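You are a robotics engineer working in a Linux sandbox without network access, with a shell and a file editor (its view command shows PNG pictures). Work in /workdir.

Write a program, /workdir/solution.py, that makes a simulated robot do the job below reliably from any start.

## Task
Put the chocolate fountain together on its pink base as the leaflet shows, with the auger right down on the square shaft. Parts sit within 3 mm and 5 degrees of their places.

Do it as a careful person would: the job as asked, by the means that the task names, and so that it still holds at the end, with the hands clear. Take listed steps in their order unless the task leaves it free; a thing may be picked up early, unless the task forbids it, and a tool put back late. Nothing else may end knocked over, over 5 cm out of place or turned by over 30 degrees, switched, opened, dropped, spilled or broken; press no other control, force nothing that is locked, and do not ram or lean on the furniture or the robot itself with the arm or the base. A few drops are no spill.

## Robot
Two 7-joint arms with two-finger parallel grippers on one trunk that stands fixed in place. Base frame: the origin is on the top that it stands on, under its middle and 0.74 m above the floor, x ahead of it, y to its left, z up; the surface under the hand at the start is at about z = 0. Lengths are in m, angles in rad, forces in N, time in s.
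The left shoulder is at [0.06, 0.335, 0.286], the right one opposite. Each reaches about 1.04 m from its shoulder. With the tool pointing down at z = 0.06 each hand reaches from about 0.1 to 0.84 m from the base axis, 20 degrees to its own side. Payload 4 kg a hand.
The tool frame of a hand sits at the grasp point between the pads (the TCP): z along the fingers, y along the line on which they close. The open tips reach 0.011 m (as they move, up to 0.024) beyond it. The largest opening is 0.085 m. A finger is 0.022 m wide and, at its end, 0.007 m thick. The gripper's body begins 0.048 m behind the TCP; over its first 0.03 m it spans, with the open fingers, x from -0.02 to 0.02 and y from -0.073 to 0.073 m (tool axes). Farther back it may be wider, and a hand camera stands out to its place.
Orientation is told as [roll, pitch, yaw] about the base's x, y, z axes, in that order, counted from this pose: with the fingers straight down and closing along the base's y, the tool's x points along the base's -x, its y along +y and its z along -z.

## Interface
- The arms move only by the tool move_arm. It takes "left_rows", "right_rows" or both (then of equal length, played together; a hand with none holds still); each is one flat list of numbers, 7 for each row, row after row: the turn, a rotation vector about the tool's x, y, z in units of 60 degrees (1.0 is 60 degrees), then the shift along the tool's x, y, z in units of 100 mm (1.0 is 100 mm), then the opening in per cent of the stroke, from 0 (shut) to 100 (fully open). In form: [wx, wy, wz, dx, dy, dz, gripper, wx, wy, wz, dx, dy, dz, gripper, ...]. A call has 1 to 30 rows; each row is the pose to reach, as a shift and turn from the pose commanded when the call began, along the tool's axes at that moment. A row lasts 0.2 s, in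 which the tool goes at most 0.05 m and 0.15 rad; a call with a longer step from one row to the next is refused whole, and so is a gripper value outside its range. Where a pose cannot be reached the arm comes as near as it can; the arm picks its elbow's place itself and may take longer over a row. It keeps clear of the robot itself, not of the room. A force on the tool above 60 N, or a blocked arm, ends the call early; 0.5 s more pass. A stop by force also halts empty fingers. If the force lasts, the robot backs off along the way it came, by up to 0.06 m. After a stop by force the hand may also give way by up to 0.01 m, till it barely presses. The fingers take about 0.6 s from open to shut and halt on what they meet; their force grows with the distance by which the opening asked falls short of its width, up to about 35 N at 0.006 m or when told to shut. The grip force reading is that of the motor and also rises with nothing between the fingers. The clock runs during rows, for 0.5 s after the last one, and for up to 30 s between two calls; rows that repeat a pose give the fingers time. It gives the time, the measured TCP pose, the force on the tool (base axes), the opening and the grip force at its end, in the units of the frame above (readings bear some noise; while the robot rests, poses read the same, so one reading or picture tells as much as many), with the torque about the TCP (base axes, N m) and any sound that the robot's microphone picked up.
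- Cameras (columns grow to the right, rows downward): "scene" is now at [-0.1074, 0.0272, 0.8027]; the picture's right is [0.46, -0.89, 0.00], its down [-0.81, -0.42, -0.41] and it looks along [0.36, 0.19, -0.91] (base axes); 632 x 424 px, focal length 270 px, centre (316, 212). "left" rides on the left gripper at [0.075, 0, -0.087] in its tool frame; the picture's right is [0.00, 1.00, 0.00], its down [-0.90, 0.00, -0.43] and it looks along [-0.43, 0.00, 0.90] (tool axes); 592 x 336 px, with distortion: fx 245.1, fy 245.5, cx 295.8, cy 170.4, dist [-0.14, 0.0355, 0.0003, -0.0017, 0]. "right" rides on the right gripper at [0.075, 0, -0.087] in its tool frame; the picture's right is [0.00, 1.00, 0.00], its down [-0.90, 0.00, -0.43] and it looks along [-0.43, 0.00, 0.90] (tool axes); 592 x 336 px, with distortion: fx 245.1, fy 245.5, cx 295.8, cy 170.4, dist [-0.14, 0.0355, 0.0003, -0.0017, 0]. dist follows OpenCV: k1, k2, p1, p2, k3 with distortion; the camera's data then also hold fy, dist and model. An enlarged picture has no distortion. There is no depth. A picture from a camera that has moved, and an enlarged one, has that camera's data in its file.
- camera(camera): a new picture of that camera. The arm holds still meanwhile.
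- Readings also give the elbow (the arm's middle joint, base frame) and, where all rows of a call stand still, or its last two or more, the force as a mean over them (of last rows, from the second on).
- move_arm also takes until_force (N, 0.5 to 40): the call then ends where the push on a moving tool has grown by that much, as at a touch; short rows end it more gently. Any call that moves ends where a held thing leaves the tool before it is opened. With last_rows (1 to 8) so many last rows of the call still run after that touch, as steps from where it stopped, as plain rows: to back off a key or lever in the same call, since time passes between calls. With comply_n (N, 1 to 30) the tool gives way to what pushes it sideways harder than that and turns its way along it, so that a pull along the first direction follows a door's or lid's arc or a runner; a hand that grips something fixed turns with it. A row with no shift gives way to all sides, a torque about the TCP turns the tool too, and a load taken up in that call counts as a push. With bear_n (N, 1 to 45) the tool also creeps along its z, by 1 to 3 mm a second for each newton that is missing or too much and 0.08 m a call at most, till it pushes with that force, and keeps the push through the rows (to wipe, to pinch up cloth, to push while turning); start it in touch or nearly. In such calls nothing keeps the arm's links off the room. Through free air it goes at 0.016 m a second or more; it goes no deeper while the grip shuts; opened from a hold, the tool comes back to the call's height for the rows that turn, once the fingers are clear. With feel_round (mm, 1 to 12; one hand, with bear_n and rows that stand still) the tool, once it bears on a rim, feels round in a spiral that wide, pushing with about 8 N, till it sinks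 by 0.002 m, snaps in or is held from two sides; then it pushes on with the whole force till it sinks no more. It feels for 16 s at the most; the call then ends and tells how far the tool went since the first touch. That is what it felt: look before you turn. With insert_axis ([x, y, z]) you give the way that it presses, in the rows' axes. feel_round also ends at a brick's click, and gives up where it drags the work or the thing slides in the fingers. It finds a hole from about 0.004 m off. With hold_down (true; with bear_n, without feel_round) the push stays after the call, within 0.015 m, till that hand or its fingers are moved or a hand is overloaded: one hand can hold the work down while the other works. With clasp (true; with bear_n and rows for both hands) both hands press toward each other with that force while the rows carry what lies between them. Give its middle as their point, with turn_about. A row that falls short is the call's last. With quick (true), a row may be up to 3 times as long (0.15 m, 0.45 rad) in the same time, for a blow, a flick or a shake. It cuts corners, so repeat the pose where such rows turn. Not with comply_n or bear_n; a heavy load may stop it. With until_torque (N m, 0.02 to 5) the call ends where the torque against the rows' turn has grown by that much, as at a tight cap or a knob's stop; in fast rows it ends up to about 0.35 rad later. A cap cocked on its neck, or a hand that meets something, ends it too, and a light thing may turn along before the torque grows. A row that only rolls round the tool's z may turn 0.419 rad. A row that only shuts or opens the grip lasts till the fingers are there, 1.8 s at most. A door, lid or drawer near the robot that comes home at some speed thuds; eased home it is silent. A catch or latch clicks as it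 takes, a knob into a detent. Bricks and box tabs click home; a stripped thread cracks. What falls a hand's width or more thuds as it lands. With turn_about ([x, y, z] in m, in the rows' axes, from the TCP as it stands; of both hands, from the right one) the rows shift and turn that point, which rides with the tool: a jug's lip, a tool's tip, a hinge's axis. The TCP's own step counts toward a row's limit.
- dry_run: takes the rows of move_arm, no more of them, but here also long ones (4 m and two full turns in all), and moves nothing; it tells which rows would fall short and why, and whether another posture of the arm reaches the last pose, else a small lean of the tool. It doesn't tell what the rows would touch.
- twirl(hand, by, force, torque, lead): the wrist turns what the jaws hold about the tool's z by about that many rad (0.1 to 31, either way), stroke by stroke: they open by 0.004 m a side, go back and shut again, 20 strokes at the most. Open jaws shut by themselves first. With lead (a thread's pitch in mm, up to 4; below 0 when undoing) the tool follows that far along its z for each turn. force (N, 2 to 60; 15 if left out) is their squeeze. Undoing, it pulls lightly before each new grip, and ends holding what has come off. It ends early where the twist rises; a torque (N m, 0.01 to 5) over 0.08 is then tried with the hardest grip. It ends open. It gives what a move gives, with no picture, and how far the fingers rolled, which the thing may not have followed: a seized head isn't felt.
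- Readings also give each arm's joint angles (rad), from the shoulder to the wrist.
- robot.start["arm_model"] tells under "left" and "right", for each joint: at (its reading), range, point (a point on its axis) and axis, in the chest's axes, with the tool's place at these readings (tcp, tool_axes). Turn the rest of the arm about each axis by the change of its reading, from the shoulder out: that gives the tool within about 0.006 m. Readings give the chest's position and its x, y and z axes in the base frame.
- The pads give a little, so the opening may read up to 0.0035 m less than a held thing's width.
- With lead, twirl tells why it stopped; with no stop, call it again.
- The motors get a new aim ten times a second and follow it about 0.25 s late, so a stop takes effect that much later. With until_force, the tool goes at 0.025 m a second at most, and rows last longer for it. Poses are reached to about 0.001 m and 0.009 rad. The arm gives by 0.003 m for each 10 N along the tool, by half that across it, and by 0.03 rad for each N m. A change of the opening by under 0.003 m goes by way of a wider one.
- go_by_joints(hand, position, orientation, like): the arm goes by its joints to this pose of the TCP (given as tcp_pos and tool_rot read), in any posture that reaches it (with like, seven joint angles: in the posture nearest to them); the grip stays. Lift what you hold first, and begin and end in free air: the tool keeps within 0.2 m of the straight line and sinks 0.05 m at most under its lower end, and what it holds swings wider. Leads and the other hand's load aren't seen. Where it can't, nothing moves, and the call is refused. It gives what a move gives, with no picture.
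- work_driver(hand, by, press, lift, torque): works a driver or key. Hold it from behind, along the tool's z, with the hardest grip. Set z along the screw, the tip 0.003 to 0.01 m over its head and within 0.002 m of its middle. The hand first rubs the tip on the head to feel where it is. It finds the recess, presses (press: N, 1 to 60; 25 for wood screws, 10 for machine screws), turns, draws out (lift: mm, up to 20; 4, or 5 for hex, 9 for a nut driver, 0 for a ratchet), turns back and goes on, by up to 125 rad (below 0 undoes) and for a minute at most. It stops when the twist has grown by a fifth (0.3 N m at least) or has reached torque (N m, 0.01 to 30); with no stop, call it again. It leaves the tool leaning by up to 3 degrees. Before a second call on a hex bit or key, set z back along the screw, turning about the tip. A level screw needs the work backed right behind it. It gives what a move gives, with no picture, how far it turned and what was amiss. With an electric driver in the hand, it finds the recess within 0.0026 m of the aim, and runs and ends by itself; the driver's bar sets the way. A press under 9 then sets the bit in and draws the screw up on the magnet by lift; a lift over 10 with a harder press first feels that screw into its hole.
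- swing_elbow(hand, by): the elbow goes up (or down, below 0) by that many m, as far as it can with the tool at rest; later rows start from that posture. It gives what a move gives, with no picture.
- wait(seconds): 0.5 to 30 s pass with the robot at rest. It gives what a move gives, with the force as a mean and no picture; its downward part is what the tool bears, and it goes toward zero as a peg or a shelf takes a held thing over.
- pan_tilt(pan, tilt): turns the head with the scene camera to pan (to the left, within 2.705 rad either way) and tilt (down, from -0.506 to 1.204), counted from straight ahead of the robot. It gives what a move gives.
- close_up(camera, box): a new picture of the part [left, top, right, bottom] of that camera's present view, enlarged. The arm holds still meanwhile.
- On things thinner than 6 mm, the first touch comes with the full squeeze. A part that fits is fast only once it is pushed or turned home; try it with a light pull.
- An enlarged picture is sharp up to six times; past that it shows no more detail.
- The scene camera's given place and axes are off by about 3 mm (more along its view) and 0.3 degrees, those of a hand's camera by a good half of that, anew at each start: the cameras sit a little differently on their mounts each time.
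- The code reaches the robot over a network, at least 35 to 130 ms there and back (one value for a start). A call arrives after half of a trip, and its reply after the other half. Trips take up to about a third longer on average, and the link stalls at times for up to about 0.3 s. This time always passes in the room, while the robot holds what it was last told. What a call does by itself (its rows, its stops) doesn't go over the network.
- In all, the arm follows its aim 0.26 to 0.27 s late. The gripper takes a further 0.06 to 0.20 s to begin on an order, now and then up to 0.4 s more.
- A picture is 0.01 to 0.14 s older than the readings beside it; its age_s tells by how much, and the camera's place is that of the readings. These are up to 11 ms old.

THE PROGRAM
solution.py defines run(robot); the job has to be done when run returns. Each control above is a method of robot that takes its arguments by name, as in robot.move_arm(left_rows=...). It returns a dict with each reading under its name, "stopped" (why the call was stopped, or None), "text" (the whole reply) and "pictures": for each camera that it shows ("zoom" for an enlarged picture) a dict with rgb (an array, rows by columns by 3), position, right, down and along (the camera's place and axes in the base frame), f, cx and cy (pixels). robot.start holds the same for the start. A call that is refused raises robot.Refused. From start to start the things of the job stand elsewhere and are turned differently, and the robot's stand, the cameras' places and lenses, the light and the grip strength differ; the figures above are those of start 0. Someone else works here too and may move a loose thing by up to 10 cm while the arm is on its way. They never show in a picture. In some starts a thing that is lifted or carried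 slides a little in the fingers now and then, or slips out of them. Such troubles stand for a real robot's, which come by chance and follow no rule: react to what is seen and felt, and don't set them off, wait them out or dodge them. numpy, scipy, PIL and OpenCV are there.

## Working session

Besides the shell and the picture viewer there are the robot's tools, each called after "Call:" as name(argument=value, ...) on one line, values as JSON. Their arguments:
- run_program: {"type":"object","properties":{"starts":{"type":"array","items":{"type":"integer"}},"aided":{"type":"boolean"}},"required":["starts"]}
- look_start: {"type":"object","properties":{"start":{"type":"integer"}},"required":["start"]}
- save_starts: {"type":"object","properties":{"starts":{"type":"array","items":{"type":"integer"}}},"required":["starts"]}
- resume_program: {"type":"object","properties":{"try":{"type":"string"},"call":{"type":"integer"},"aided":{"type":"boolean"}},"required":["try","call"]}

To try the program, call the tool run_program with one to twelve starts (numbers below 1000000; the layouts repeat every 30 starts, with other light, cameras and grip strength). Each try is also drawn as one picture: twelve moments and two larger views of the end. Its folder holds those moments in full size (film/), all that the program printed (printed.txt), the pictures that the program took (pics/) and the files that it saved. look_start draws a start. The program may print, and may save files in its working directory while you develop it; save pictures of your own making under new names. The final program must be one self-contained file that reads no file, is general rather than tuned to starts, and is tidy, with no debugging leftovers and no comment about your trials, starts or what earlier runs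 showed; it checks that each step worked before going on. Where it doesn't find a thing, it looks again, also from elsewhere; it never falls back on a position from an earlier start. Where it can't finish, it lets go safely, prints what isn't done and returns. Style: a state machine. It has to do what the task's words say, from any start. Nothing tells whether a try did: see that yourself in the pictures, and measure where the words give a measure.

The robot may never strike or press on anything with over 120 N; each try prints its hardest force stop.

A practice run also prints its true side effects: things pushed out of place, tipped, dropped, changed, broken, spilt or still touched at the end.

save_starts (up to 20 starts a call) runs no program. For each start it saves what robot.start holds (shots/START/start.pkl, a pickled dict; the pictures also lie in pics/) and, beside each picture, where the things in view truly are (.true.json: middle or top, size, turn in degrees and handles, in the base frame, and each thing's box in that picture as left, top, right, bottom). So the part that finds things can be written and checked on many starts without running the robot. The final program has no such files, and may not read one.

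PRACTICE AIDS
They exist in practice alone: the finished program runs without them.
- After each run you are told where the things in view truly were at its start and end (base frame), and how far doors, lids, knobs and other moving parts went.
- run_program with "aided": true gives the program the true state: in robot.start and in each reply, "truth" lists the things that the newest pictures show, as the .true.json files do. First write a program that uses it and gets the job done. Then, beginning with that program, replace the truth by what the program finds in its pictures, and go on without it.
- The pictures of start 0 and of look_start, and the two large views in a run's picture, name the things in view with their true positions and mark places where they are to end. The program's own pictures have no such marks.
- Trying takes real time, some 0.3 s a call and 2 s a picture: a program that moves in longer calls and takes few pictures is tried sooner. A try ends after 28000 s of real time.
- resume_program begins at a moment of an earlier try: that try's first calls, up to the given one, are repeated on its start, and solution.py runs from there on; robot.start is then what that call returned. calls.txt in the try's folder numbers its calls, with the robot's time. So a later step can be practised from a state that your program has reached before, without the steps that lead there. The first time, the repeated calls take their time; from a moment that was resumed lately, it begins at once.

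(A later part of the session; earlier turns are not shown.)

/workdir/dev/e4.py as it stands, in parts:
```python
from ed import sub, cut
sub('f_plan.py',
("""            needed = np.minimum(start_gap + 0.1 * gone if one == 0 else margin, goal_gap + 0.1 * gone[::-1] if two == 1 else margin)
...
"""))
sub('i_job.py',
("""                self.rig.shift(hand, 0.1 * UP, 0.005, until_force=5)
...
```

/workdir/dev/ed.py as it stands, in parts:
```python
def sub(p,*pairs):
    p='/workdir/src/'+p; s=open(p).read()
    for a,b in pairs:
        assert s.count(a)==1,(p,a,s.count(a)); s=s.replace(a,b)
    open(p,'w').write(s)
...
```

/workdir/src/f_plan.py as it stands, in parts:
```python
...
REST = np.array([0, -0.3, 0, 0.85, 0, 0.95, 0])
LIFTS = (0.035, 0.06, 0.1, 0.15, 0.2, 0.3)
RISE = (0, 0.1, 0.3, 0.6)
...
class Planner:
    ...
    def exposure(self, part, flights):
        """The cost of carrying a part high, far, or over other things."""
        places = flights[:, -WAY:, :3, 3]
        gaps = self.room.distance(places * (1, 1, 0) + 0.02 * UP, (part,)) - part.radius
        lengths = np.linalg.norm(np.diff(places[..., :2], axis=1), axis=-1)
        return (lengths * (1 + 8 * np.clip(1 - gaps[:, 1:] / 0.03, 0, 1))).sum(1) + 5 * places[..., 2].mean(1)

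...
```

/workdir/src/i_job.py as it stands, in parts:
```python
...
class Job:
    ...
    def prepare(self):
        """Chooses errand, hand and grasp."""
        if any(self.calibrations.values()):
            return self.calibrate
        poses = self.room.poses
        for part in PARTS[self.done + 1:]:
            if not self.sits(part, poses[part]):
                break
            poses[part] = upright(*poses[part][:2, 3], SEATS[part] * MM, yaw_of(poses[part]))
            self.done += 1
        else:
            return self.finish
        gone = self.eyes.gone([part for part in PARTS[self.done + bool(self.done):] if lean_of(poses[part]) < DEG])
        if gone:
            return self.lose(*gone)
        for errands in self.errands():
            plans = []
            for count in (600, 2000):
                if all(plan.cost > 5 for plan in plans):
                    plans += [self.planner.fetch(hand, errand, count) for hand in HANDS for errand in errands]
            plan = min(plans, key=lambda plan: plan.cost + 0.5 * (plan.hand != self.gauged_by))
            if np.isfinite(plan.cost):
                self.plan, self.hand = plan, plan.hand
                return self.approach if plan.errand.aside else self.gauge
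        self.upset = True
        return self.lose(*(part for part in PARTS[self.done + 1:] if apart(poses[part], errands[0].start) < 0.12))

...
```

```bash
cd /workdir; cat src/a_base.py src/b_parts.py
```

```text
"""Put the chocolate fountain together on its pink base, in the leaflet's order.

Every part is a solid of revolution with a few ribs, so it is found and measured by fitting the
edges of its model to the pictures. A planner picks hand, grasp and posture for each part, and a
state machine fetches it, lowers it by touch and checks that it sits.
Lengths are in m and angles in rad; only the parts' drawings are written in mm.
"""
from collections import Counter
from contextlib import suppress
from dataclasses import dataclass, replace
from functools import lru_cache

import cv2
import numpy as np
from scipy.optimize import least_squares
from scipy.sparse.csgraph import shortest_path
from scipy.spatial.transform import Rotation

MM = 1e-3
DEG = np.pi / 180
HANDS = ("left", "right")
UP = np.array([0.0, 0.0, 1.0])
FINGERS_DOWN = np.diag([-1.0, 1.0, -1.0])


def other(hand):
    return HANDS[1 - HANDS.index(hand)]


class GiveUp(Exception):
    """The job cannot go on."""


class Dropped(Exception):
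    """The part has left the fingers."""


# ---------------------------------------------------------------- frames

def turn(vector):
    """Rotation matrices for rotation vectors of any leading shape."""
    vector = np.asarray(vector, float)
    return Rotation.from_rotvec(vector.reshape(-1, 3)).as_matrix().reshape(vector.shape + (3,))


def turn_of(matrix):
    return Rotation.from_matrix(matrix.reshape(-1, 3, 3)).as_rotvec().reshape(matrix.shape[:-1])


def about_z(angle):
    return turn(np.multiply.outer(angle, UP))


def frame(place=(0, 0, 0), axes=np.eye(3)):
    place, axes = np.asarray(place, float), np.asarray(axes, float)
    pose = np.zeros(np.broadcast_shapes(place.shape[:-1], axes.shape[:-2]) + (4, 4))
    pose[..., :3, :3], pose[..., :3, 3], pose[..., 3, 3] = axes, place, 1
    return pose


def upright(x, y, z=0.0, yaw=0.0):
    return frame(np.stack(np.broadcast_arrays(x, y, z), -1), about_z(yaw))


def shifted(pose, by):
    return frame(pose[..., :3, 3] + by, pose[..., :3, :3])


def carry(pose, points):
    return points @ np.swapaxes(pose[..., :3, :3], -1, -2) + pose[..., None, :3, 3]


def local(pose, points):
    return (points - pose[..., None, :3, 3]) @ pose[..., :3, :3]


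def blend(start, end, share):
    """The pose that lies the given share of the way from one pose to another."""
    swing = turn_of(start[:3, :3].T @ end[:3, :3])
    return frame(start[:3, 3] + np.multiply.outer(share, end[:3, 3] - start[:3, 3]),
                 start[:3, :3] @ turn(np.multiply.outer(share, swing)))


def yaw_of(pose):
    return np.arctan2(pose[..., 1, 0] - pose[..., 0, 1], pose[..., 0, 0] + pose[..., 1, 1])


def lean_of(pose):
    return np.arccos(np.clip(pose[2, 2], -1, 1))


def apart(one, other):
    return np.linalg.norm(one[:2, 3] - other[:2, 3])


def offset(one, other):
    """How far and by what angle two poses differ."""
    return np.linalg.norm(one[:3, 3] - other[:3, 3]), np.linalg.norm(turn_of(one[:3, :3].T @ other[:3, :3]))


def wrap(angle, period=2 * np.pi):
    return (angle + period / 2) % period - period / 2


def unit(vectors):
    return vectors / (np.linalg.norm(vectors, axis=-1, keepdims=True) + 1e-12)


def polar(radius, angle, height):
    return np.stack(np.broadcast_arrays(radius * np.cos(angle), radius * np.sin(angle), height), -1)


# ---------------------------------------------------------------- the parts

CELL = 0.25
AURA = 130


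def lookup(image, columns, rows):
    return image[np.clip(rows + 0.5, 0, image.shape[0] - 1).astype(np.int32),
                 np.clip(columns + 0.5, 0, image.shape[1] - 1).astype(np.int32)]


def stroke(corners, step=1.0):
    """Points along a line through the corners (mm), and its direction at each."""
    corners = np.asarray(corners, float)
    points, ways = [], []
    for start, end in zip(corners, corners[1:]):
        count = max(1, round(np.linalg.norm(end - start) / step))
        points.append(start + np.outer((np.arange(count) + 0.5) / count, end - start))
        ways.append(np.tile(unit(end - start), (count, 1)))
    return np.vstack(points), np.vstack(ways)


def section_map(outline, size):
    cells = np.zeros(size, np.uint8)
    cv2.fillPoly(cells, [np.round((np.array(outline) / CELL - 0.5) * 16).astype(np.int32)], 1, shift=4)
    return cells.astype(bool)


@dataclass
class Ribs:
    """What breaks a part's roundness: count equal features, with the edges of one of them."""
    count: int
    lines: list
    section: list = None
    covers: object = None


@dataclass(eq=False)
class Part:
    """A solid of revolution: its half section (r, z), the circles and walls that show as edges."""
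    name: str
    section: list
    rings: list
    walls: list
    ribs: Ribs = None

    def __post_init__(self):
        self.corners = corners = np.array(self.section + (self.ribs and self.ribs.section or []), float)
        self.radius, self.height = corners.max(0) * MM
        self.size = max(self.radius, self.height / 2)
        self.period = 2 * np.pi / self.ribs.count if self.ribs else 0.0
        size = (corners.max(0)[::-1] / CELL + 2).astype(int)
        self.body = section_map(self.section, size)
        self.rib_body = section_map(self.ribs.section, size) if self.ribs and self.ribs.section else None
        air = np.ones((round(self.height / MM) + 2 * AURA, round(self.radius / MM) + AURA), np.uint8)
        for outline in filter(None, (self.section, self.ribs and self.ribs.section)):
            cv2.fillPoly(air, [np.rint(np.add(outline, (0, AURA))).astype(np.int32)], 0)
        self.aura = cv2.distanceTransform(air, cv2.DIST_L2, cv2.DIST_MASK_PRECISE) * MM
        hull = cv2.approxPolyDP(cv2.convexHull(corners.astype(np.float32)), 2, True)[:, 0]
        self.skin = np.vstack([polar(r, np.linspace(0, 2 * np.pi, 1 + int(r / 4.5), endpoint=False), z)
                               for r, z in np.vstack([hull, stroke(np.vstack([hull, hull[:1]]), 40)[0]])]) * MM

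    def middle(self, pose):
        return pose[..., :3, 3] + pose[..., :3, 2] * self.height / 2

    def placed(self, middles, axes):
        return frame(middles - axes[..., 2] * self.height / 2, axes)

    def stature(self, axes):
        """How high the middle is above the lowest point."""
        r, z = self.corners.T * MM
        return (np.hypot(axes[..., 2, :1], axes[..., 2, 1:2]) * r - axes[..., 2, 2:] * (z - self.height / 2)).max(-1)

    def lowest(self, pose):
        return self.middle(pose)[2] - self.stature(pose[:3, :3])

    def distance(self, points):
        """How far points in the part's frame are from it, with its ribs taken as going all round."""
        return lookup(self.aura, np.hypot(points[..., 0], points[..., 1]) / MM, points[..., 2] / MM + AURA)

    def contains(self, points):
        x, y, z = np.moveaxis(points / MM, -1, 0)
        r = np.hypot(x, y)
        row, column = np.floor(z / CELL).astype(int), (r / CELL).astype(int)
        near = (row >= 0) & (row < self.body.shape[0]) & (column < self.body.shape[1])
        inside = np.zeros(r.shape, bool)
        inside[near] = self.body[row[near], column[near]]
        if self.rib_body is not None:
            near[near] = self.rib_body[row[near], column[near]]
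            inside[near] |= self.ribs.covers(r[near], wrap(np.arctan2(y[near], x[near]), self.period), z[near])
        return inside

    def hides(self, points, eye, skip=0.0):
        """Whether the part stands between points and an eye, all in its own frame."""
        way = unit(eye - points)
        flat = np.maximum((way[:, :2] ** 2).sum(1), 1e-9)
        middle = -(points[:, :2] * way[:, :2]).sum(1) / flat
        spread = middle ** 2 - ((points[:, :2] ** 2).sum(1) - self.radius ** 2) / flat
        half = np.sqrt(np.maximum(spread, 0))
        ends = np.sort((np.array([[0], [self.height]]) - points[:, 2]) / (way[:, 2] + 1e-9), 0)
        first = np.maximum(np.maximum(middle - half, ends[0]), skip)
        last = np.minimum(middle + half, ends[1])
        hidden = np.zeros(len(points), bool)
        rays = np.flatnonzero((spread > 0) & (last > first))
        if len(rays):
            steps = np.linspace(first[rays], last[rays], int((last - first)[rays].max() / (0.8 * MM)) + 2)
            hidden[rays] = self.contains(points[rays] + steps[..., None] * way[rays]).any(0)
        return hidden

    def edges(self, eye, step):
        """The edge points that an eye sees, their directions, and which belong to the ribs."""
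        step, (x, y, z) = step / MM, eye / MM
        points, ways = [], []
        for r, height in self.rings:
            angle = np.linspace(0, 2 * np.pi, max(10, int(2 * np.pi * r / step)), endpoint=False)
            points.append(polar(r, angle, height))
            ways.append(polar(1, angle + np.pi / 2, 0))
        for wall in self.walls:
            at, along = stroke(wall, step)
            cosine = (at[:, 0] + along[:, 0] * (z - at[:, 1]) / along[:, 1]) / (np.hypot(x, y) + 1e-9)
            at, along, cosine = (v[abs(cosine) < 1] for v in (at, along, cosine))
            for side in (1, -1):
                angle = np.arctan2(y, x) + side * np.arccos(cosine)
                points.append(polar(at[:, 0], angle, at[:, 1]))
                ways.append(polar(along[:, 0], angle, along[:, 1]))
        round_count = sum(map(len, points))
        for line in self.ribs.lines if self.ribs else ():
            at, along = stroke(line, step)
            for axes in about_z(np.arange(self.ribs.count) * self.period):
                points.append(at @ axes.T)
                ways.append(along @ axes.T)
        points, ways = np.vstack(points) * MM, np.vstack(ways)
        ribbed = np.arange(len(points)) >= round_count
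        sight = unit(eye - points)
        across = np.cross(sight, ways)
        aside = 0.45 * MM * unit(across)
        seen = ~(self.hides(points + aside, eye, 0.7 * MM) & self.hides(points - aside, eye, 0.7 * MM))
        seen &= np.linalg.norm(across, axis=1) > 0.25
        return points[seen], ways[seen], ribbed[seen]


def arc(radius, half, height, count=4):
    return list(polar(radius, np.linspace(-half, half, count), height))


def tier(name, rim, collar, bore, top):
    shoulder = top - 12
    angle = np.linspace(0, 87, 13) * DEG
    dome = list(zip(collar + (rim - collar) * np.cos(angle), 2 + (shoulder - 1.5) * np.sin(angle)))
    section = [(rim, 0)] + dome + [(collar, shoulder), (collar, top), (bore, top), (bore, shoulder - 1.5), (rim - 12, 10),
                                   (rim - 2, 0)]
    return Part(name, section, [(rim, 0), (collar, top), (bore, top), (bore, shoulder - 1.5)],
                [dome, [(collar, shoulder), (collar, top)]])


def shaft():
    lines = [[(4, 4, 69), (4, 4, 81)], [(4, -4, 81), (4, 4, 81), (2.2, 2.2, 84), (2.2, -2.2, 84)]]
    return Ribs(4, lines, [(0, 69), (5.7, 69), (5.7, 81), (3.1, 84), (0, 84)],
                lambda r, angle, z: r * np.cos(angle) < np.interp(z, (81, 84), (4, 2.2)))


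def lugs(inner=26.3, outer=30.3, half=15 * DEG, foot=2.6, top=19.5):
    lines = [arc(outer, half, top), arc(inner, half, top)]
    for side in (half, -half):
        lines += [polar(np.array([outer, outer, inner, inner]), side, np.array([foot, top, top, foot]))]
    return Ribs(4, lines, [(inner, foot), (outer, foot), (outer, top), (inner, top)],
                lambda r, angle, z: abs(angle) < half)


def flight(turns, radius=13.0):
    """Points on the upper face of the auger's flight, so many turns on from its upper end."""
    return polar(radius, (2 * turns + 1) * np.pi, 132 + 17.2 * turns)


def flights(thick=1.2):
    edge = flight(np.linspace(-6.5, 0, 200))
    foot, top = edge[0, 2] - thick, edge[-1, 2]
    return Ribs(1, [edge, edge - thick * UP, flight(0, np.array([5, 13]))], [(4, foot), (13, foot), (13, top), (4, top)],
                lambda r, angle, z: (flight(angle / (2 * np.pi) - 0.5)[..., 2] - z) % 17.2 < thick)


def windows(radius=24.7, size=4.5, height=7.0):
    angle = np.linspace(0, 2 * np.pi, 11)
    return Ribs(4, [polar(radius, size * np.cos(angle) / radius, height + size * np.sin(angle))])


def fins(half=1.1):
    section = [(7.5, 0), (19.5, 0), (21.5, 3), (21.5, 4.5), (7.5, 7.5)]
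    lines = [[(r, side, z) for r, z in section] for side in (half, -half)]
    return Ribs(6, lines + [[(21.5, -half, 4), (21.5, half, 4)]], section,
                lambda r, angle, z: r * abs(np.sin(angle)) < half)


BASE = Part("base", [(0, 0), (70, 0), (70, 8), (66.2, 50), (60, 56.4), (8.8, 56.4), (8.8, 68), (7.4, 69.4), (0, 69.4)],
            [(66.2, 50), (60, 56.4), (8.8, 56.4), (7.4, 69.4)], [[(70, 8), (66.2, 50)], [(8.8, 56.4), (8.8, 68)]], shaft())
BASIN = Part("basin", [(9.3, 0), (68, 0), (82.7, 35.8), (79.7, 35.8), (66, 2.6), (12.4, 2.6), (12.4, 11.7), (9.3, 11.7)],
             [(82.7, 35.8), (79.7, 35.8), (68, 0), (66, 2.6), (12.4, 11.7), (9.3, 11.7)], [[(68, 0), (82.7, 35.8)]], lugs())
AUGER = Part("auger", [(0, 0), (13, 0), (13, 3), (8.8, 4), (8.8, 17), (4.7, 18), (4.7, 139), (2.6, 143), (2.6, 164),
                       (1.2, 166), (0, 166)], [(13, 0), (13, 3), (2.6, 164), (1.2, 166)],
             [[(8.8, 4), (8.8, 17)], [(4.7, 18), (4.7, 139), (2.6, 143), (2.6, 164)]], flights())
STOREYS = [(24.7, 0, 62), (22.7, 62, 96), (20.3, 96, 129), (18.0, 129, 155)]
TOWER = Part("tower", [(15, 0)] + [(r, z) for r, low, high in STOREYS for z in (low, high - 1)] + [(17.3, 155), (15, 155)],
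             [(24.7, 0), (15, 155), (17.3, 155)] + [(r, high - 1) for r, low, high in STOREYS[:3]],
             [[(r, low), (r, high - 1)] for r, low, high in STOREYS], windows())
LARGE = tier("large tier", 58.1, 26.4, 23.3, 35)
MIDDLE = tier("middle tier", 47.6, 23.9, 20.9, 32)
SMALL = tier("small tier", 36.6, 21.4, 18.4, 29)
CROWN = Part("crown", [(18.5, 0), (21.8, 0), (21.8, 9.5), (24.9, 12.6), (27.6, 28), (25, 28), (22.3, 11.5), (14.4, 11.5),
                       (14.4, 9.5), (18.5, 9.5)], [(27.6, 28), (25, 28), (22.3, 11.5), (14.4, 11.5), (21.8, 0), (24.9, 12.6)],
             [[(21.8, 0), (21.8, 9.5)], [(24.9, 12.6), (27.6, 28)]])
STABILISER = Part("stabiliser", [(0, 0), (8, 0), (8, 29.5), (4.5, 33), (0, 33)], [(8, 29.5), (4.5, 33)],
                  [[(8, 0), (8, 29.5)]], fins())
SLIM = (AUGER, STABILISER)
FLAT = (0, 180)
RESTS = {AUGER: (0, 90), TOWER: (0, 90, 180), CROWN: (0, 78, 180), STABILISER: (0, 114, 180)}
PARTS = (BASE, BASIN, AUGER, TOWER, LARGE, MIDDLE, SMALL, CROWN, STABILISER)


@dataclass(frozen=True)
class Step:
    """One step of the leaflet. Heights are in mm; seat and entry are those of the part's foot above the table."""
    part: Part
    seat: float          # where it ends
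    entry: float         # where it begins to slip over what is there already
    width: float         # between the fingers
    fingertip: float     # the fingers' lowest point above its foot
    tilts: tuple         # the least, the best and the greatest angle (degrees) between fingers and axis
    steady: float        # the lean (degrees) from which it still falls back on its foot
    waists: tuple        # heights and widths at which it can be pinched when it has fallen over
    slack: float = 30    # by how much the fingers open wider on their way to it

    @property
    def spread(self):
        return min(STROKE, (self.width + self.slack) * MM)


STEPS = (Step(BASIN, 56.4, 84, 59.5, 6.5, (0, 0, 45), 30, ()),
         Step(AUGER, 69.4, 84, 26, 103, (0, 0, 90), 0, ((75, 26), (114, 26), (40, 26))),
         Step(TOWER, 59.7, 235.4, 36, 131, (0, 0, 90), 0, ((79, 45.4), (112, 40.6), (42, 49.4), (142, 36))),
         Step(LARGE, 100, 235.4, 52.5, 24.5, (56, 62, 70), 55, ((31, 52.5),)),
         Step(MIDDLE, 138, 235.4, 47.5, 21.5, (46, 55, 70), 55, ((28, 47.5),)),
         Step(SMALL, 172.5, 235.4, 42.5, 18.5, (0, 0, 65), 50, ((25, 42.5), (1.5, 73.2))),
         Step(CROWN, 205, 235.4, 55.4, 12, (0, 0, 65), 38, ((26, 55.4), (5, 43.6))),
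         Step(STABILISER, 218, 235.4, 16, 18, (0, 0, 65), 30, ((23, 16),)))
SEATS = {step.part: step.seat for step in STEPS}
```

```bash
cd /workdir; cat src/h_eyes.py src/e_rig.py; cat dev/ed.py dev/mk.sh dev/mki.sh dev/build.sh
```

```text
@dataclass
class Lead:
    """A hint that a part lies within reach of a centre, its lowest point between two heights, or stands in a pose."""
    score: float
    part: Part
    centre: np.ndarray
    reach: float = 0.04
    heights: tuple = (0, 0.005)
    pose: np.ndarray = None


class Eyes:
    """Finds the parts, measures them, and learns how the cameras sit on their mounts."""

    def __init__(self, rig, room):
        self.rig, self.room = rig, room

    def robot_balls(self):
        balls = [arm.balls(self.rig.joints(hand), self.rig.opening(hand)) for hand, arm in self.rig.arms.items()]
        balls += [(foot + np.outer((0.03, 0.1, 0.17, 0.24), UP), np.full(4, 0.058))
                  for foot in [arm.foot for arm in self.rig.arms.values()] + [0 * UP]]
        return map(np.concatenate, zip(*balls))

    def blocker(self, but=()):
        """A test of what the robot and the known things hide from an eye."""
        centres, radii = self.robot_balls()
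        return lambda points, eye: self.room.hides(points, eye, but) | behind_balls(points, eye, centres, 0.85 * radii)

    def in_sight(self, camera, part, pose):
        """The share of a part that nothing hides from a camera."""
        view, points = self.rig.view(camera), carry(pose, part.skin)
        return (view.shows(points) & ~self.blocker((part,))(points, view.eye)).mean()

    def sees(self, view, places):
        """At which places on the table a part would be in full view."""
        points = (places[:, None] + polar(0.025, np.arange(4) * np.pi / 2, 0.015)).reshape(-1, 3)
        return (view.shows(points) & ~self.blocker()(points, view.eye)).reshape(-1, 4).all(1)

    def explain(self, picture, stack=()):
        """Rules out what is known in a picture. On the stack only its own edges are ruled out."""
        room, grain = self.room, max(picture.eye[2], 0.15) / picture.focal[0]
        skins = {part: carry(pose, part.skin) for part, pose in room.poses.items()}
        skins = {part: skin for part, skin in skins.items() if picture.shows(skin, -100).any()}
        heap = picture.cover(*(skins[part] for part in stack if part in skins))
        known = picture.cover(*(skin for part, skin in skins.items() if part not in stack))
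        table = grid((room.far - 0.79, room.ends[0] + 0.01), (room.far - 0.01, room.ends[1] - 0.01), 0.01)
        board = carry(room.leaflet, room.LEAFLET)
        known |= picture.cover(board) if picture.faces(board).all() else 0
        for centre, radius in zip(*self.robot_balls()):
            if picture.faces(centre) and picture.shows(centre, -300):
                cv2.circle(known, picture.project(centre).astype(int).tolist(), int(0.9 * radius / picture.grain(centre)), 1, -1)
        lines = np.zeros_like(known)
        for part in stack:
            points = carry(room.poses[part], part.edges(local(room.poses[part], picture.eye)[0], grain)[0])
            points = points[picture.shows(points) & ~room.hides(points, picture.eye, (part,))]
            lines[tuple(np.rint(picture.project(points)).astype(int).T[::-1])] = 1
        known, heap, lines = (cv2.dilate(mask, np.ones((int(width / grain) | 1,) * 2))
                              for mask, width in ((known, 0.006), (heap, 0.006), (lines, 0.003)))
        picture.novel = np.float32(1 - (known | lines))
        picture.unknown = (1 - picture.green) * (1 - (known | heap)) * picture.cover(table[picture.shows(table, -50)])
        picture.green[(known | heap) > 0] = 0.5
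        return picture

    def zoom(self, camera, part, pose, reach):
        """An enlarged picture of all that lies within reach of a part's pose."""
        points = carry(pose, part.skin)[:, None] + reach * np.vstack([np.eye(3), -np.eye(3)])
        return self.rig.zoom(camera, points.reshape(-1, 3))

    def fitter(self, camera, part, pose, reach):
        return Fitter(self.zoom(camera, part, pose, reach), part, pose, self.blocker((part,)))

    def standing(self, camera, part, pose, reach):
        fit = self.fitter(camera, part, pose, reach).standing(pose, reach)
        return fit if fit.sound() else None

    def refit(self, camera, part, pose, reach):
        """Fits a loose part afresh, whether it stands on the table or lies anyhow."""
        if lean_of(pose) < DEG and pose[2, 3] < 0.01:
            return self.standing(camera, part, pose, reach)
        fit = tumbled([self.fitter(camera, part, pose, 0.01)], pose, 0.002, 0.02)
        return fit if fit.worth() > 0.3 else None

    def free_places(self, low, high, step):
        places = grid(np.maximum(low, (self.room.far - 0.8, self.room.ends[0])), np.minimum(high, (self.room.far, self.room.ends[1])), step)
        return places[self.room.distance(places + 0.01 * UP) > 0.005]

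    def tiles(self):
        cuts = np.linspace(*self.room.ends, 4)
        return [self.free_places((near, low), (far, high), 0.003) for near, far in ((-1, 0.27), (0.27, 1)) for low, high in zip(cuts, cuts[1:])]

    def scan(self, camera, tiles, fallen):
        """Enters the missing parts that it clearly sees standing on some tiles, and gives leads to the others."""
        room, guesses, views, leads = self.room, [], [], []
        for places in filter(len, tiles):
            picture = self.rig.zoom(camera, np.vstack([places, places + AUGER.height * UP]))
            views.append((picture, places))
            for part in room.missing():
                poses = on_table(picture, part, places, (0,))
                poses = poses[~self.blocker()(part.middle(poses), picture.eye)]
                guesses += [(score, part, pose) for pose, score in zip(*peaks(part, poses, spot(picture, part, poses), 3, 0.025))]
        for score, part, pose in sorted(guesses, key=lambda guess: -guess[0]):
            doubts = [lead for lead in leads if lead.part is part or apart(lead.pose, pose) < 0.02]
            if score > 0.3 and part in room.lost and len(doubts) < 2 and not room.clashes(part, pose):
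                fit = self.standing(camera, part, pose, 0.015 if part is STABILISER else 0.006)
                if fit and fit.match > 0.6:
                    room.enter(part, fit.pose)
                elif fit:
                    leads.append(Lead(1 + fit.match, part, part.middle(fit.pose), pose=fit.pose))
        for picture, places in views if fallen else ():
            self.explain(picture)
            for part in room.missing():
                poses, scores = home_in([picture], part, on_table(picture, part, places, RESTS.get(part, FLAT)), False)
                leads += [Lead(score, part, part.middle(pose)) for pose, score in zip(poses[:1], scores) if score > 0.33]
        return leads

    def rummage(self, lead, views):
        """The best fit of a part where a lead points, in views from several sides."""
        part, pool = lead.part, []
        for picture, _ in views:
            poses = strewn(part, lead.centre, lead.reach, lead.heights)
            poses = scatter(part, peaks(part, poses, spot(picture, part, poses, 3.5 * MM), 100, 0.015)[0], 60, 0.004, True)
            depths = RANDOM.normal(0, 0.003 + 0.1 * np.ptp(lead.heights), (len(poses), 1))
            pool.append(shifted(poses, unit(picture.eye - part.middle(poses)) * depths))
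        poses = home_in([picture for picture, _ in views], part, np.concatenate(pool), True)[0]
        fitters = [Fitter(picture, part, poses[0], hidden) for picture, hidden in views]
        fits = [tumbled(fitters, pose, 0.02, 0.3) for pose in poses]
        return max(fits, key=lambda fit: fit.worth() * (part.lowest(fit.pose) > -0.012))

    def gone(self, parts):
        """Those of some parts that the head camera no longer sees in their places."""
        poses = self.room.poses
        parts = [part for part in parts if self.in_sight("scene", part, poses[part]) > 0.7]
        if not parts:
            return []
        picture = self.rig.zoom("scene", np.vstack([carry(poses[part], 1.3 * part.skin) for part in parts]))
        nearby = grid((-0.008, -0.008), (0.008, 0.008), 0.002)
        doubted = [part for part in parts if spot(picture, part, shifted(poses[part], nearby)).max() < 0.4]
        return [part for part in doubted if self.fitter("scene", part, poses[part], 0.01).standing(poses[part], 0.01).match < 0.25]

    def move(self, stack, start, end):
        """Enters that the stack has gone over the table as one of its parts did."""
        spin = about_z(wrap(yaw_of(end) - yaw_of(start), np.pi / 2))
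        change = frame((end[:3, 3] - spin @ start[:3, 3]) * (1, 1, 0), spin)
        self.room.poses.update({part: change @ self.room.poses[part] for part in stack})

    def stack(self, stack):
        """Where the head camera sees the stack's widest part, at its place or within a hand's length of it."""
        part, poses = stack[:2][-1], self.room.poses
        start = poses[part]
        fit = self.standing("scene", part, start, 0.008)
        if fit and fit.match > 0.5:
            return fit.pose
        tries = shifted(start, grid((-0.13, -0.13), (0.13, 0.13), 0.003))
        for pose, score in zip(*peaks(part, tries, spot(self.zoom("scene", part, start, 0.13), part, tries), 3, 0.025)):
            self.move(stack, start, pose)
            fit = score > 0.3 and self.standing("scene", part, poses[part], 0.006)
            self.move(stack, poses[part], start)
            if fit and fit.match > 0.5 and fit.cover > 0.45:
                return fit.pose
        return None

    def stray_pink(self):
        """The area round the base's place that has its colour, and that nothing known accounts for."""
        pose = self.room.poses[BASE]
        picture = self.explain(self.zoom("scene", BASE, pose, 0.13))
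        return (picture.novel * (picture.hue < PINK)).sum() * picture.grain(pose[:3, 3]) ** 2

    def held(self, hand, part, grasp):
        """The part's fit in the fingers, in which it may have slid down a little."""
        pose = self.rig.tool(hand) @ np.linalg.inv(grasp)
        fitter, slides = self.fitter(hand, part, pose, 0.015), np.array([0] if part is AUGER else [0, 0.005, 0.01])
        fits = [fitter.standing(shifted(pose, -slide * UP), 0.002) for slide in slides]
        best = np.argmax([fit.match for fit in fits] - 10 * slides)
        slid = (fits[best].rise - MM) * pose[:3, 2] - slides[best] * UP
        if fits[best].match > 0.55 and np.linalg.norm(slid) > 0.0025:
            return fitter.standing(shifted(pose, slid), 0.002)
        return fits[0]

    def shift_scene(self, by):
        """Corrects the head camera's place, and with it the places of the things that it has found."""
        self.rig.mounts["scene"][:3] += by @ self.rig.view("scene").given[:3, :3]
        self.room.poses.update({part: shifted(pose, by) for part, pose in self.room.poses.items()})

    def calibrate(self, camera, fits):
        """Finds the mount that makes all fits of one standing part agree. Gives its pose and the worst misfit."""
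        start = frame(fits[0].pose[:3, 3] * (1, 1, 0), fits[0].pose[:3, :3])

        def misses(guess):
            for fit in fits:
                fit.picture.set_mount(guess[:6])
                pose = frame(start[:3, 3] + np.append(guess[6:], 0), fit.pose[:3, :3])
                yield fit.misses(pose) * fit.picture.grain(pose[:3, 3])

        def residuals(guess):
            return np.concatenate([miss / (0.07 * MM * np.sqrt(len(miss))) for miss in misses(guess)]
                                  + [guess[:6] / np.repeat((0.002, 0.003), 3)])

        best = least_squares(residuals, np.zeros(8), x_scale=MM, max_nfev=8).x
        self.rig.mounts[camera] = best[:6]
        return shifted(start, np.append(best[6:], 0)), max(np.sqrt((miss ** 2).mean()) for miss in misses(best))


# ---------------------------------------------------------------- the controls

class Rig:
    """The robot's controls and readings, in terms of poses."""

    def __init__(self, robot):
        self.robot, self.now = robot, dict(robot.start)
        self.arms = {hand: Arm(self.now["arm_model"][hand], self.now["chest position"]) for hand in HANDS}
        self.grips = dict.fromkeys(HANDS, 100.0)
        self.wholes = dict(self.now["pictures"])
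        self.mounts = {camera: np.zeros(6) for camera in self.wholes}
        self.lenses = {hand: np.linalg.inv(self.tool(hand)) @ camera_pose(self.wholes[hand]) for hand in HANDS}

    def call(self, control, **arguments):
        reply = getattr(self.robot, control)(**arguments)
        self.now.update(reply)
        if "left the tool" in (reply.get("stopped") or ""):
            raise Dropped
        return reply

    def tool(self, hand):
        axes = Rotation.from_euler("xyz", self.now[hand + "_tool_rot"]).as_matrix() @ FINGERS_DOWN
        return frame(self.now[hand + "_tcp_pos"], axes)

    def joints(self, hand):
        return np.array(self.now[hand + "_joint angles"])

    def opening(self, hand):
        return self.now[hand + "_opening"]

    def force(self, hand):
        return np.array(self.now[hand + "_force"])

    def rows(self, hand, poses):
        steps = np.linalg.inv(self.tool(hand)) @ np.array(poses)
        table = [turn_of(steps[:, :3, :3]) / (60 * DEG), steps[:, :3, 3] * 10, np.full((len(steps), 1), self.grips[hand])]
        return {hand + "_rows": np.hstack(table).ravel().tolist()}

    def play(self, hand, poses, **guard):
        """Runs one row for each pose, and tells whether all of them ran."""
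        while len(poses):
            count = 1
            while count < min(30, len(poses)) and offset(self.tool(hand), poses[count])[1] < 2.6:
                count += 1
            reply = self.call("move_arm", **self.rows(hand, poses[:count]), **guard)
            if reply["stopped"] or offset(self.tool(hand), poses[count - 1])[0] > 0.02:
                return False
            poses = poses[count:]
        return True

    def follow(self, hand, poses, pace=0.025, **guard):
        """Moves the tool through the poses at so much a row, and tells whether nothing stopped it."""
        rows = [self.tool(hand)]
        for pose in poses:
            distance, angle = offset(rows[-1], pose)
            count = max(1, int(np.ceil(max(distance / pace, angle / min(0.13, 6 * pace)))))
            rows += list(blend(rows[-1], pose, np.arange(1, count + 1) / count))
        return self.play(hand, rows[1:], **guard)

    def shift(self, hand, by, pace, **guard):
        """Moves the tool without a turn, by whole mm: the arm does not resolve less, and would hunt."""
        return self.follow(hand, [shifted(self.tool(hand), np.round(by, 3))], pace, **guard)

    def grip(self, hand, opening):
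        self.grips[hand] = float(np.clip(100 * opening / STROKE, 0, 100))
        self.play(hand, [self.tool(hand)] * 2)

    def swing(self, hand, goal, splits=3):
        """Goes straight in the joints to a posture, in stretches that keep the tool near a straight line."""
        start = self.joints(hand)
        tools = self.arms[hand].forward(np.linspace(start, goal, 11))[0]
        places = tools[:, :3, 3]
        direct = (np.linalg.norm(places - np.linspace(places[0], places[-1], 11), axis=1).max() < 0.08
                  and places[:, 2].min() > places[[0, -1], 2].min() - 0.025 and abs(goal - start)[:6].max() < 1.3)
        if direct or not splits:
            angles = Rotation.from_matrix(tools[-1, :3, :3] @ FINGERS_DOWN).as_euler("xyz")
            try:
                reply = self.call("go_by_joints", hand=hand, position=places[-1].tolist(),
                                  orientation=angles.tolist(), like=goal.tolist())
                return not reply["stopped"] and abs(self.joints(hand) - goal).max() < 0.3
            except self.robot.Refused:
                if not splits:
                    return False
        return self.swing(hand, (start + goal) / 2, splits - 1) and self.swing(hand, goal, splits - 1)

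    def view(self, camera):
        """The camera's present geometry, without taking a picture."""
        given = self.tool(camera) @ self.lenses[camera] if camera in HANDS else camera_pose(self.wholes[camera])
        return View(self.wholes[camera], given, self.mounts[camera])

    def picture(self, camera):
        self.wholes[camera] = self.call("camera", camera=camera)["pictures"][camera]
        return Picture(self.wholes[camera], self.mounts[camera])

    def turn_head(self, pan, tilt):
        self.call("pan_tilt", pan=float(pan), tilt=float(tilt))
        return self.picture("scene")

    def zoom(self, camera, points):
        """An enlarged picture that takes in the points."""
        view = self.view(camera)
        view.set_mount(np.zeros(6))
        pixels = np.clip(view.project(points), 0, view.size)
        size = view.size * np.clip(((np.ptp(pixels, axis=0) + 8) / view.size).max(), 1 / 6, 1)
        corner = np.clip((pixels.min(0) + pixels.max(0) - size) / 2, 0, view.size - size)
        box = np.append(corner, corner + size).round().astype(int).tolist()
        return Picture(self.call("close_up", camera=camera, box=box)["pictures"]["zoom"], self.mounts[camera])


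def sub(p,*pairs):
    p='/workdir/src/'+p; s=open(p).read()
    for a,b in pairs:
        assert s.count(a)==1,(p,a,s.count(a)); s=s.replace(a,b)
    open(p,'w').write(s)
def cut(p,a,b,new=''):
    p='/workdir/src/'+p; s=open(p).read(); i=s.index(a); j=s.index(b,i) if b else len(s); open(p,'w').write(s[:i]+new+s[j:])
#!/bin/sh
cd /workdir && sh dev/build.sh && cat dev/full.py dev/wrap.py > solution.py && python -m py_compile solution.py && wc -l dev/full.py
#!/bin/sh
# usage: mki.sh "{layout: [(step index, share of flight), ...]}"
cd /workdir && sh dev/mk.sh && cat dev/inj.py >> solution.py && echo "_INJ=$1" >> solution.py && python -m py_compile solution.py
#!/bin/sh
cd /workdir && cat src/*.py > dev/full.py && python -m py_compile dev/full.py
```

```bash
cd /workdir; cp -r src dev/src_v5; cd dev; python - <<'E'
from ed import sub
sub('f_plan.py',("LIFTS = (0.035, 0.06, 0.1, 0.15, 0.2, 0.3)","LIFTS = (0.02, 0.04, 0.07, 0.1, 0.15, 0.25)"),("+ 5 * places[..., 2].mean(1)","+ 15 * places[..., 2].mean(1)"))
sub('i_job.py',("plan.cost > 5 for","plan.cost > 6.5 for"))
E
cd ..; sh dev/mk.sh; cat dev/wrap.py | head -150; cat dev/ins.py
```

```text
2038 dev/full.py


# ================= development wrapper
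import pickle,time,traceback
np.set_printoptions(precision=2,suppress=True,linewidth=200)
_NAMES={'fountain base':BASE,'fountain basin':BASIN,'fountain auger':AUGER,'fountain tower':TOWER,'large fountain tier':LARGE,'middle fountain tier':MIDDLE,'small fountain tier':SMALL,'fountain crown':CROWN,'auger stabiliser':STABILISER}
_L=open('log.txt','w'); _T={}; _PICS=[]; _S=dict(calls=0,pics=0,job=None,state='',t0=time.process_time(),last=None)
def log(*a): print(*a,file=_L,flush=True)
def _p(T): return f"{T[:3,3]*1000} y{yaw_of(T)/DEG:.0f} l{lean_of(T)/DEG:.1f}"
def _tr(part):
    t=_T.get(part); return '' if t is None else f"T{[round(v*1000) for v in t['centre']]} z{t['foot_top_z'][0]*1000:.0f} y{t['yaw']:.0f} l{t['tilt']}"
_call=Rig.call
def _c(s,control,**k):
    _S['calls']+=1
    try: r=_call(s,control,**k)
    except Dropped: log(f"   #{_S['calls']} !! REAL DROP",_S['job'].part.name,_S['state'],_p(_S['job'].load())); _S['real']=_S.get('real',0)+1; raise
    except Exception as e: log('   REFUSED',control,str(e)[:200]); raise
    if r.get('pictures'): _S['pics']+=1; _S['last']=r['pictures'].get('zoom') or list(r['pictures'].values())[0]
    for t in r.get('truth') or []:
        if t['name'] in _NAMES:
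            p=_NAMES[t['name']]; o=_T.get(p); j=_S['job']
            if o and np.linalg.norm(np.subtract(o['centre'],t['centre']))>.003 and (p is not STEPS[min(j.done,7)].part or _S['state'] in('approach','prepare','gauge','find','calibrate')): log('   !! MOVED',p.name,o['centre'],'->',t['centre'],t['tilt'])
            _T[p]=t
    if control in('move_arm','go_by_joints') and (r['stopped'] or VERBOSE and _S['state'] in VERBOSE or 'short' in r['text'] or 'sound' in r['text'] or 'thud' in r['text']):
        h=k.get('hand') or ('left' if 'left_rows' in k else 'right'); j=_S['job']
        extra=[l for l in r['text'].split('\n') if not l.startswith(('left','right','time','chest','head'))]
        log(f"   #{_S['calls']} {control} {h} t{r['time']:.0f} F{s.force(h)} M{np.array(r[h+'_torque'])} o{s.opening(h)*1000:.1f}",_p(j.load()) if j.grasp is not None and h==j.hand else '',str(extra).replace("the force on the tool changed by as much as was asked; the commanded pose now lies on the row's line, as far along as the tool got",'TOUCH')[:260] if extra else '')
    return r
Rig.call=_c
_pi=Picture.__init__
def _pk(s,d,m): _pi(s,d,m); s.data=d; s.m=np.array(m)
Picture.__init__=_pk
def _keep(tag,part,fit,**more):
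    d=fit.picture.data; j=_S['job']
    _PICS.append(dict(tag=tag,state=_S['state'],call=_S['calls'],part=part.name,pose=fit.pose,match=fit.match,mount=fit.picture.m,truth=_T.get(part),jpg=cv2.imencode('.png',d['rgb'])[1],data={k:v for k,v in d.items() if k!='rgb'},now={k:v for k,v in j.rig.now.items() if k not in('pictures','truth','text')},room={p.name:T for p,T in j.room.poses.items()},leaflet=j.room.leaflet,**more))
_ft=Eyes.fitter
def _f(s,camera,part,pose,reach):
    f=_ft(s,camera,part,pose,reach); _S['fitter']=(camera,part,pose); return f
Eyes.fitter=_f
def _hook(name):
    fn=getattr(Eyes,name)
    def w(s,*a,**k):
        global tumbled
        fits=[]; rf=Fitter.standing; tb=tumbled
        def spy(f,*b,**c): fits.append((f.part,rf(f,*b,**c))); return fits[-1][1]
        def spy2(f,*b,**c): fits.append((f[0].part,tb(f,*b,**c))); return fits[-1][1]
        Fitter.standing=spy; tumbled=spy2
        try: o=fn(s,*a,**k)
        finally: Fitter.standing=rf; tumbled=tb
        if fits and not (name=='refit' and lean_of(a[2])<DEG and a[2][2,3]<.01):
            part,f=fits[-1][0],(o if isinstance(o,Fit) else max((x[1] for x in fits),key=lambda x:x.match))
            _keep(name,part,f,camera=a[0],args=[x for x in a if isinstance(x,(np.ndarray,float))])
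            log(f"   [{len(_PICS)-1}] {name} {a[0]} {part.name} {'' if o is not None else 'NONE '}{'SLIDESEARCH ' if name=='held' and len(fits)>1 else ''}m{f.match:.2f} c{f.cover:.2f} r{f.rib_match:.2f} dz{f.rise*1000:.1f}",_p(o if isinstance(o,np.ndarray) else f.pose),_tr(part))
        return o
    setattr(Eyes,name,w)
for _n in ('standing','held','refit'):
    if hasattr(Eyes,_n): _hook(_n)
_rum=Eyes.rummage
def _rm(s,lead,views):
    f=_rum(s,lead,views); ks=[]
    for pic,_ in views: _keep('rummage',lead.part,replace(f,picture=pic),lead=(lead.centre,lead.reach,lead.heights),camera=HANDS[int(lead.centre[1]<0)]); ks.append(len(_PICS)-1)
    log(f"   {ks} rummage {lead.part.name} lead {lead.score:.2f} {lead.centre*1000} m{f.match:.2f} c{f.cover:.2f} mid {lead.part.middle(f.pose)*1000} l{lean_of(f.pose)/DEG:.0f}",_tr(lead.part)); return f
Eyes.rummage=_rm
_scn=Eyes.scan
def _sc(s,camera,tiles,*a):
    o=_scn(s,camera,tiles,*a); log('   scan',camera,'left:',[p.name for p in s.room.missing()],[f'{l.part.name} {l.score:.2f} {l.centre*1000}' for l in o]); return o
Eyes.scan=_sc
_sp=Eyes.stray_pink
def _spk(s):
    o=_sp(s); log(f'   stray pink {o*1e4:.2f} cm2'); return o
Eyes.stray_pink=_spk
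_cal=Eyes.calibrate
def _cl(s,camera,fits):
    o=_cal(s,camera,fits); log('   cal',camera,len(fits),s.rig.mounts[camera]*1000,_p(o[0]),f'misfit {o[1]*1000:.2f}'); return o
Eyes.calibrate=_cl
VERBOSE=('insert','take','set_down')
def _state(name):
    fn=getattr(Job,name)
    def w(s,*a):
        _S['job']=s; _S['state']=name; part=STEPS[min(s.done,7)].part
        if name=='abandon': log('   GIVEUP',repr(a[0]),traceback.format_exc()[-600:])
        log(f"#{_S['calls']} t{s.rig.now['time']:.0f} cpu{time.process_time()-_S['t0']:.0f} {name} {part.name} {s.hand}")
        _SN[_S['calls']]=(name,_dump(s))
        o=fn(s,*a)
        if name=='prepare' and o.__name__ in('gauge','approach'): log(f"   plan {s.part.name} {'ASIDE' if s.plan.errand.aside else ''} at{s.step.fingertip:.0f} slack{s.step.slack} {s.plan.hand} cost {s.plan.cost:.2f} tilt {180-lean_of(s.plan.grasp)/DEG:.0f}")
        if name in('bring','remove'): log('   nominal',_p(s.load()),'mid',s.step.part.middle(s.load())*1000,_tr(s.step.part),f'o{s.rig.opening(s.hand)*1000:.1f}')
        if name=='bring' and SNAP: s.rig.picture(s.hand)
        return o
    w.__name__=name; setattr(Job,name,w)
SNAP=False; _SN={}
import io
class _P(pickle.Pickler):
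    def persistent_id(s,o): return o.name if isinstance(o,Part) else ('obj',type(o).__name__,dict(o.__dict__)) if isinstance(o,(Plan,Errand,Step)) else None
def _dump(j):
    b=io.BytesIO(); _P(b).dump(dict(job={k:v for k,v in j.__dict__.items() if k not in('rig','room','planner','eyes')},room=j.room.__dict__,grips=j.rig.grips,mounts=j.rig.mounts,scene={k:v for k,v in j.rig.wholes['scene'].items() if k!='rgb'})); return b.getvalue()
_src=[n for n in Job.__dict__]
for _n in _src[_src.index('survey'):]:
    if callable(getattr(Job,_n)) and not _n.startswith('_') and _n not in('errands',): _state(_n)
_run=run
def run(robot):
    try: _run(robot)
    except Exception: log(traceback.format_exc()); print('CRASH',traceback.format_exc().strip().split('\n')[-1][:150])
    j=_S['job']; print('done',j.done,'real',_S.get('real',0),'inj',_S.get('inj',0))
    log('END',_S['calls'],'calls',_S['pics'],'pics cpu',time.process_time()-_S['t0'])
    pickle.dump(dict(pics=_PICS,snaps=_SN,start={k:v for k,v in robot.start.items()}),open('log.pkl','wb'))
import glob,re,sys
for f in sorted(glob.glob(f'/workdir/runs/{sys.argv[1]}_*/log.txt')):
    L=open(f).read().split('\n'); st=[(i,l) for i,l in enumerate(L) if l.startswith('#')]
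    out=[]
    for (i,a),(j,b) in zip(st,st[1:]):
        s,n=a.split()[3],b.split()[3]
        if s=='insert':
            k=sum('TOUCH' in l for l in L[i:j]); out.append(f"{a.split()[4][:3]}{k}{'' if n=='release' else '>'+n}")
        if s=='verify':
            k=sum('] standing' in l for l in L[i:j])
            if k>1 or n!='prepare': out.append(f"(v{k}{'' if n=='prepare' else '!'})")
        if s in('approach','gauge','take','bring','align','remove','set_down') and n in('prepare','find','review','recover','remove') and (s,n) not in(('take','remove'),('set_down','prepare')): out.append(f'[{s}>{n}]')
        if s=='set_down': out.append('SET')
        if s=='search': out.append('S')
    print(f.split('/')[3][4:],' '.join(out), L[-2][-30:] if L[-2].startswith('END') else '')
```

```bash
cd /workdir; cat src/d_arm.py
```

```text
# ---------------------------------------------------------------- the arms and the room

STROKE = 0.085
PAD_HALF = 0.011
PAD_BALLS = 16
LINK_BALLS = 12


def tip_reach(opening):
    """How far beyond the TCP the fingers end; they grow longer as they shut."""
    return np.interp(opening, (0.026, 0.04, 0.055, 0.07, STROKE), (0.0225, 0.0215, 0.02, 0.0165, 0.011))


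def hand_balls(opening):
    """Balls (x, y, z, radius) in the tool frame that fill pads, finger links, palm, camera and wrist."""
    half, tip = opening / 2, tip_reach(opening)
    balls = [(x, side * (half + 0.004), tip - back, 0.006)
             for side in (1, -1) for x in (0.006, -0.006) for back in (0.006, 0.016, 0.026, 0.036)]
    for side in (1, -1):
        balls += [(0, side * (half + 0.015), tip - 0.045, 0.016), (0, side * (half / 2 + 0.033), -0.06, 0.02),
                  (0, side * 0.04, -0.085, 0.021), (0, side * (half / 2 + 0.006), -0.06, 0.02),
                  (0.062, side * 0.03, -0.152, 0.023)]
    balls += [(0, 0, -0.073, 0.025), (-0.044, 0, -0.094, 0.017), (-0.044, 0, -0.11, 0.017), (0.085, 0, -0.099, 0.02),
              (0.06, 0, -0.12, 0.016), (0.062, 0, -0.152, 0.023), (0, 0, -0.112, 0.041), (0, 0, -0.145, 0.045)]
    return np.array(balls + [(0, 0, -back, 0.053) for back in (0.185, 0.225, 0.265, 0.31)])


def grasps(step, yaw, tilt):
    """Tool poses in the part's frame, leaning by tilt with the camera uppermost."""
    axes = turn(np.multiply.outer(tilt, (0, 1, 0))) @ FINGERS_DOWN
    corner = polar(PAD_HALF * np.cos(2 * tilt), 0, step.fingertip * MM)
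    return upright(0, 0, 0, yaw) @ frame(corner - axes @ (-PAD_HALF, 0, tip_reach(step.width * MM)), axes)


def pinches(step, yaw, tilt, bite):
    """Tool poses from any side of the part, with the fingertips so far past its axis."""
    axes = about_z(yaw) @ turn(np.multiply.outer(tilt, (0, 1, 0))) @ FINGERS_DOWN
    return backed(frame(UP * step.fingertip * MM, axes), tip_reach(step.width * MM) - bite)


def backed(tool, by):
    return tool @ upright(0, 0, -by)


def dread(gap, wanted):
    """A cost that grows from nothing at the wanted gap to one at none, and is endless beyond."""
    return np.where(gap > 0, np.clip(1 - gap / wanted, 0, 1) ** 2, np.inf)


def from_line(points, start, end):
    way = np.subtract(end, start)
    share = np.clip((points - start) @ way / (way @ way), 0, 1)
    return np.linalg.norm(points - start - share[..., None] * way, axis=-1)


class Arm:
    """One arm's kinematics, for many postures at once."""

    def __init__(self, model, chest):
        self.rest = np.array(model["at"])
        self.low, self.high = np.transpose(model["range"])
        self.axes, self.points = unit(np.array(model["axis"])), np.add(model["point"], chest)
        self.tool = frame(np.add(model["tcp"], chest), turn(turn_of(np.transpose(model["tool_axes"]))))
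        self.foot = self.points[0] * (1, 1, 0)
        self.skews = np.cross(np.eye(3), self.axes[:, None])

    def forward(self, joints):
        """The tool's pose, and a point and the direction of each joint's axis."""
        angles = (joints - self.rest)[..., None, None]
        turns = np.eye(3) + np.sin(angles) * self.skews + (1 - np.cos(angles)) * (self.skews @ self.skews)
        axes, place = np.broadcast_to(np.eye(3), joints.shape[:-1] + (3, 3)), 0.0
        points, ways = [], []
        for index, point in enumerate(self.points):
            points.append(axes @ point + place)
            ways.append(axes @ self.axes[index])
            axes = axes @ turns[..., index, :, :]
            place = points[-1] - axes @ point
        return frame(place, axes) @ self.tool, np.stack(points, -2), np.stack(ways, -2)

    def solve(self, joints, goals, rounds):
        """Steps the postures toward tool poses with the least joint motion; also tells what is left over."""
        for _ in range(rounds):
            tools, points, ways = self.forward(joints)
            place = tools[..., :3, 3]
            error = np.concatenate([3 * (goals[..., :3, 3] - place),
                                    turn_of(goals[..., :3, :3] @ np.swapaxes(tools[..., :3, :3], -1, -2))], -1)
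            slopes = np.concatenate([3 * np.cross(ways, place[..., None, :] - points), ways], -1)
            square = np.swapaxes(slopes, -1, -2) @ slopes + 1e-3 * np.eye(6)
            step = (slopes @ np.linalg.solve(square, error[..., None]))[..., 0]
            step /= np.maximum(abs(step).max(-1, keepdims=True) / 0.5, 1)
            joints = np.clip(joints + step, self.low, self.high)
        return joints, np.linalg.norm(error, axis=-1)

    def track(self, joints, paths):
        """The postures along paths of tool poses, and whether each path can be followed."""
        postures, fine = [], True
        for goals in np.swapaxes(paths, 0, 1):
            joints, left = self.solve(joints, goals, 3)
            postures.append(joints)
            fine = fine & (left < 0.01)
        return np.stack(postures, 1), fine

    def freedom(self, joints):
        """How far a posture is from the nearest joint limit, and from a stretched elbow."""
        return np.minimum(np.minimum(joints - self.low, self.high - joints).min(-1), joints[..., 3] - 0.3)

    def strain(self, postures):
        """The cost of paths that come near a joint limit or a straight wrist."""
        return 3 * dread(self.freedom(postures).min(1) - 0.08, 0.35) + dread(abs(postures[..., 5]).min(1) + 0.01, 0.5)

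    def balls(self, joints, opening):
        """Centres and radii of the balls that fill the hand, the forearm and the upper arm."""
        tools, points, _ = self.forward(joints)
        hand = hand_balls(opening)
        shoulder, elbow, wrist = (points[..., None, index, :] for index in (1, 3, 5))
        share = np.linspace(0, 1, LINK_BALLS // 2, endpoint=False)[:, None]
        centres = [carry(tools, hand[:, :3]), elbow + share[::-1] * (wrist - elbow), shoulder + share * (elbow - shoulder)]
        return np.concatenate(centres, -2), np.append(hand[:, 3], np.full(LINK_BALLS, 0.06))


class Room:
    """What is known of the table and of what stands on it."""

    LEAFLET = np.array([(x, y, z) for x in (-0.21, 0.21) for y, z in ((-0.097, 0), (0.056, 0.265), (0.097, 0))])
    FACES = np.array([(1, 0, 0, 0.21), (-1, 0, 0, 0.21), (0, -0.866, 0.5, 0.085), (0, 0.988, 0.153, 0.096), (0, 0, 1, 0.265)])
    POLE = (((0, 0, 0), (0, 0, 0.17), 0.065), ((0, 0, 0.14), (-0.13, 0, 0.78), 0.04), ((-0.15, 0, 0.8), (-0.1, 0, 0.8), 0.09))

    def __init__(self):
        self.ends = self.far = self.leaflet = None
        self.poses, self.lost = {}, set(PARTS)

    def enter(self, part, pose):
        self.poses[part] = pose
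        self.lost.discard(part)

    def missing(self):
        return [part for part in PARTS if part in self.lost]

    def floor(self):
        """The height under which something not yet found may stand."""
        return 0.27 if self.leaflet is None else max((part.height + 0.005 for part in self.lost), default=0.0)

    def clashes(self, part, pose):
        """Whether a part in this pose would be where a known one is."""
        core = carry(pose, UP * np.linspace(0.2, 0.8, 4)[:, None] * part.height)
        return self.from_parts(core, self.poses).min() < part.radius - 0.01 or any(
            np.linalg.norm(part.middle(pose) - known.middle(place)) < 0.8 * known.radius for known, place in self.poses.items())

    def from_leaflet(self, points):
        if self.leaflet is None:
            return np.ones(points.shape[:-1])
        return (local(self.leaflet, points) @ self.FACES[:, :3].T - self.FACES[:, 3]).max(-1)

    def from_parts(self, points, parts):
        gaps = np.ones(points.shape[:-1])
        for part in parts:
            gaps = np.minimum(gaps, part.distance(local(self.poses[part], points)))
        return gaps

    def distance(self, points, but=()):
        """From everything but the table top and the named parts. Either end of the table may meet a wall."""
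        x, y, z = np.moveaxis(points, -1, 0)
        gaps = [y - self.ends[0] + 0.04, self.ends[1] + 0.04 - y, np.maximum(self.far + 0.03 - x, z - 0.33), x + 0.3,
                self.from_leaflet(points), self.from_parts(points, [part for part in self.poses if part not in but])]
        return np.min(gaps + [from_line(points, start, end) - radius for start, end, radius in self.POLE], 0)

    def hides(self, points, eye, but=()):
        """Whether the leaflet, the pole or a known part stands between points and an eye."""
        hidden = np.zeros(len(points), bool)
        if self.leaflet is not None:
            start, end = (local(self.leaflet, v) @ self.FACES[:, :3].T - self.FACES[:, 3] - 0.004 for v in (points, eye))
            share = start / (start - end + 1e-12)
            hidden |= np.where(start > 0, np.where(end > 0, 2, share), 0).max(1) <= np.where(end > 0, share, 1).min(1)
        for part, pose in self.poses.items():
            if part not in but:
                hidden |= part.hides(local(pose, points), local(pose, eye)[0])
        return hidden


def behind_balls(points, eye, centres, radii):
    way = points - eye
    length = np.linalg.norm(way, axis=1, keepdims=True)
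    along = way / length @ (centres - eye).T
    return ((((centres - eye) ** 2).sum(1) - along ** 2 < radii ** 2) & (along > radii) & (along < length)).any(1)
```

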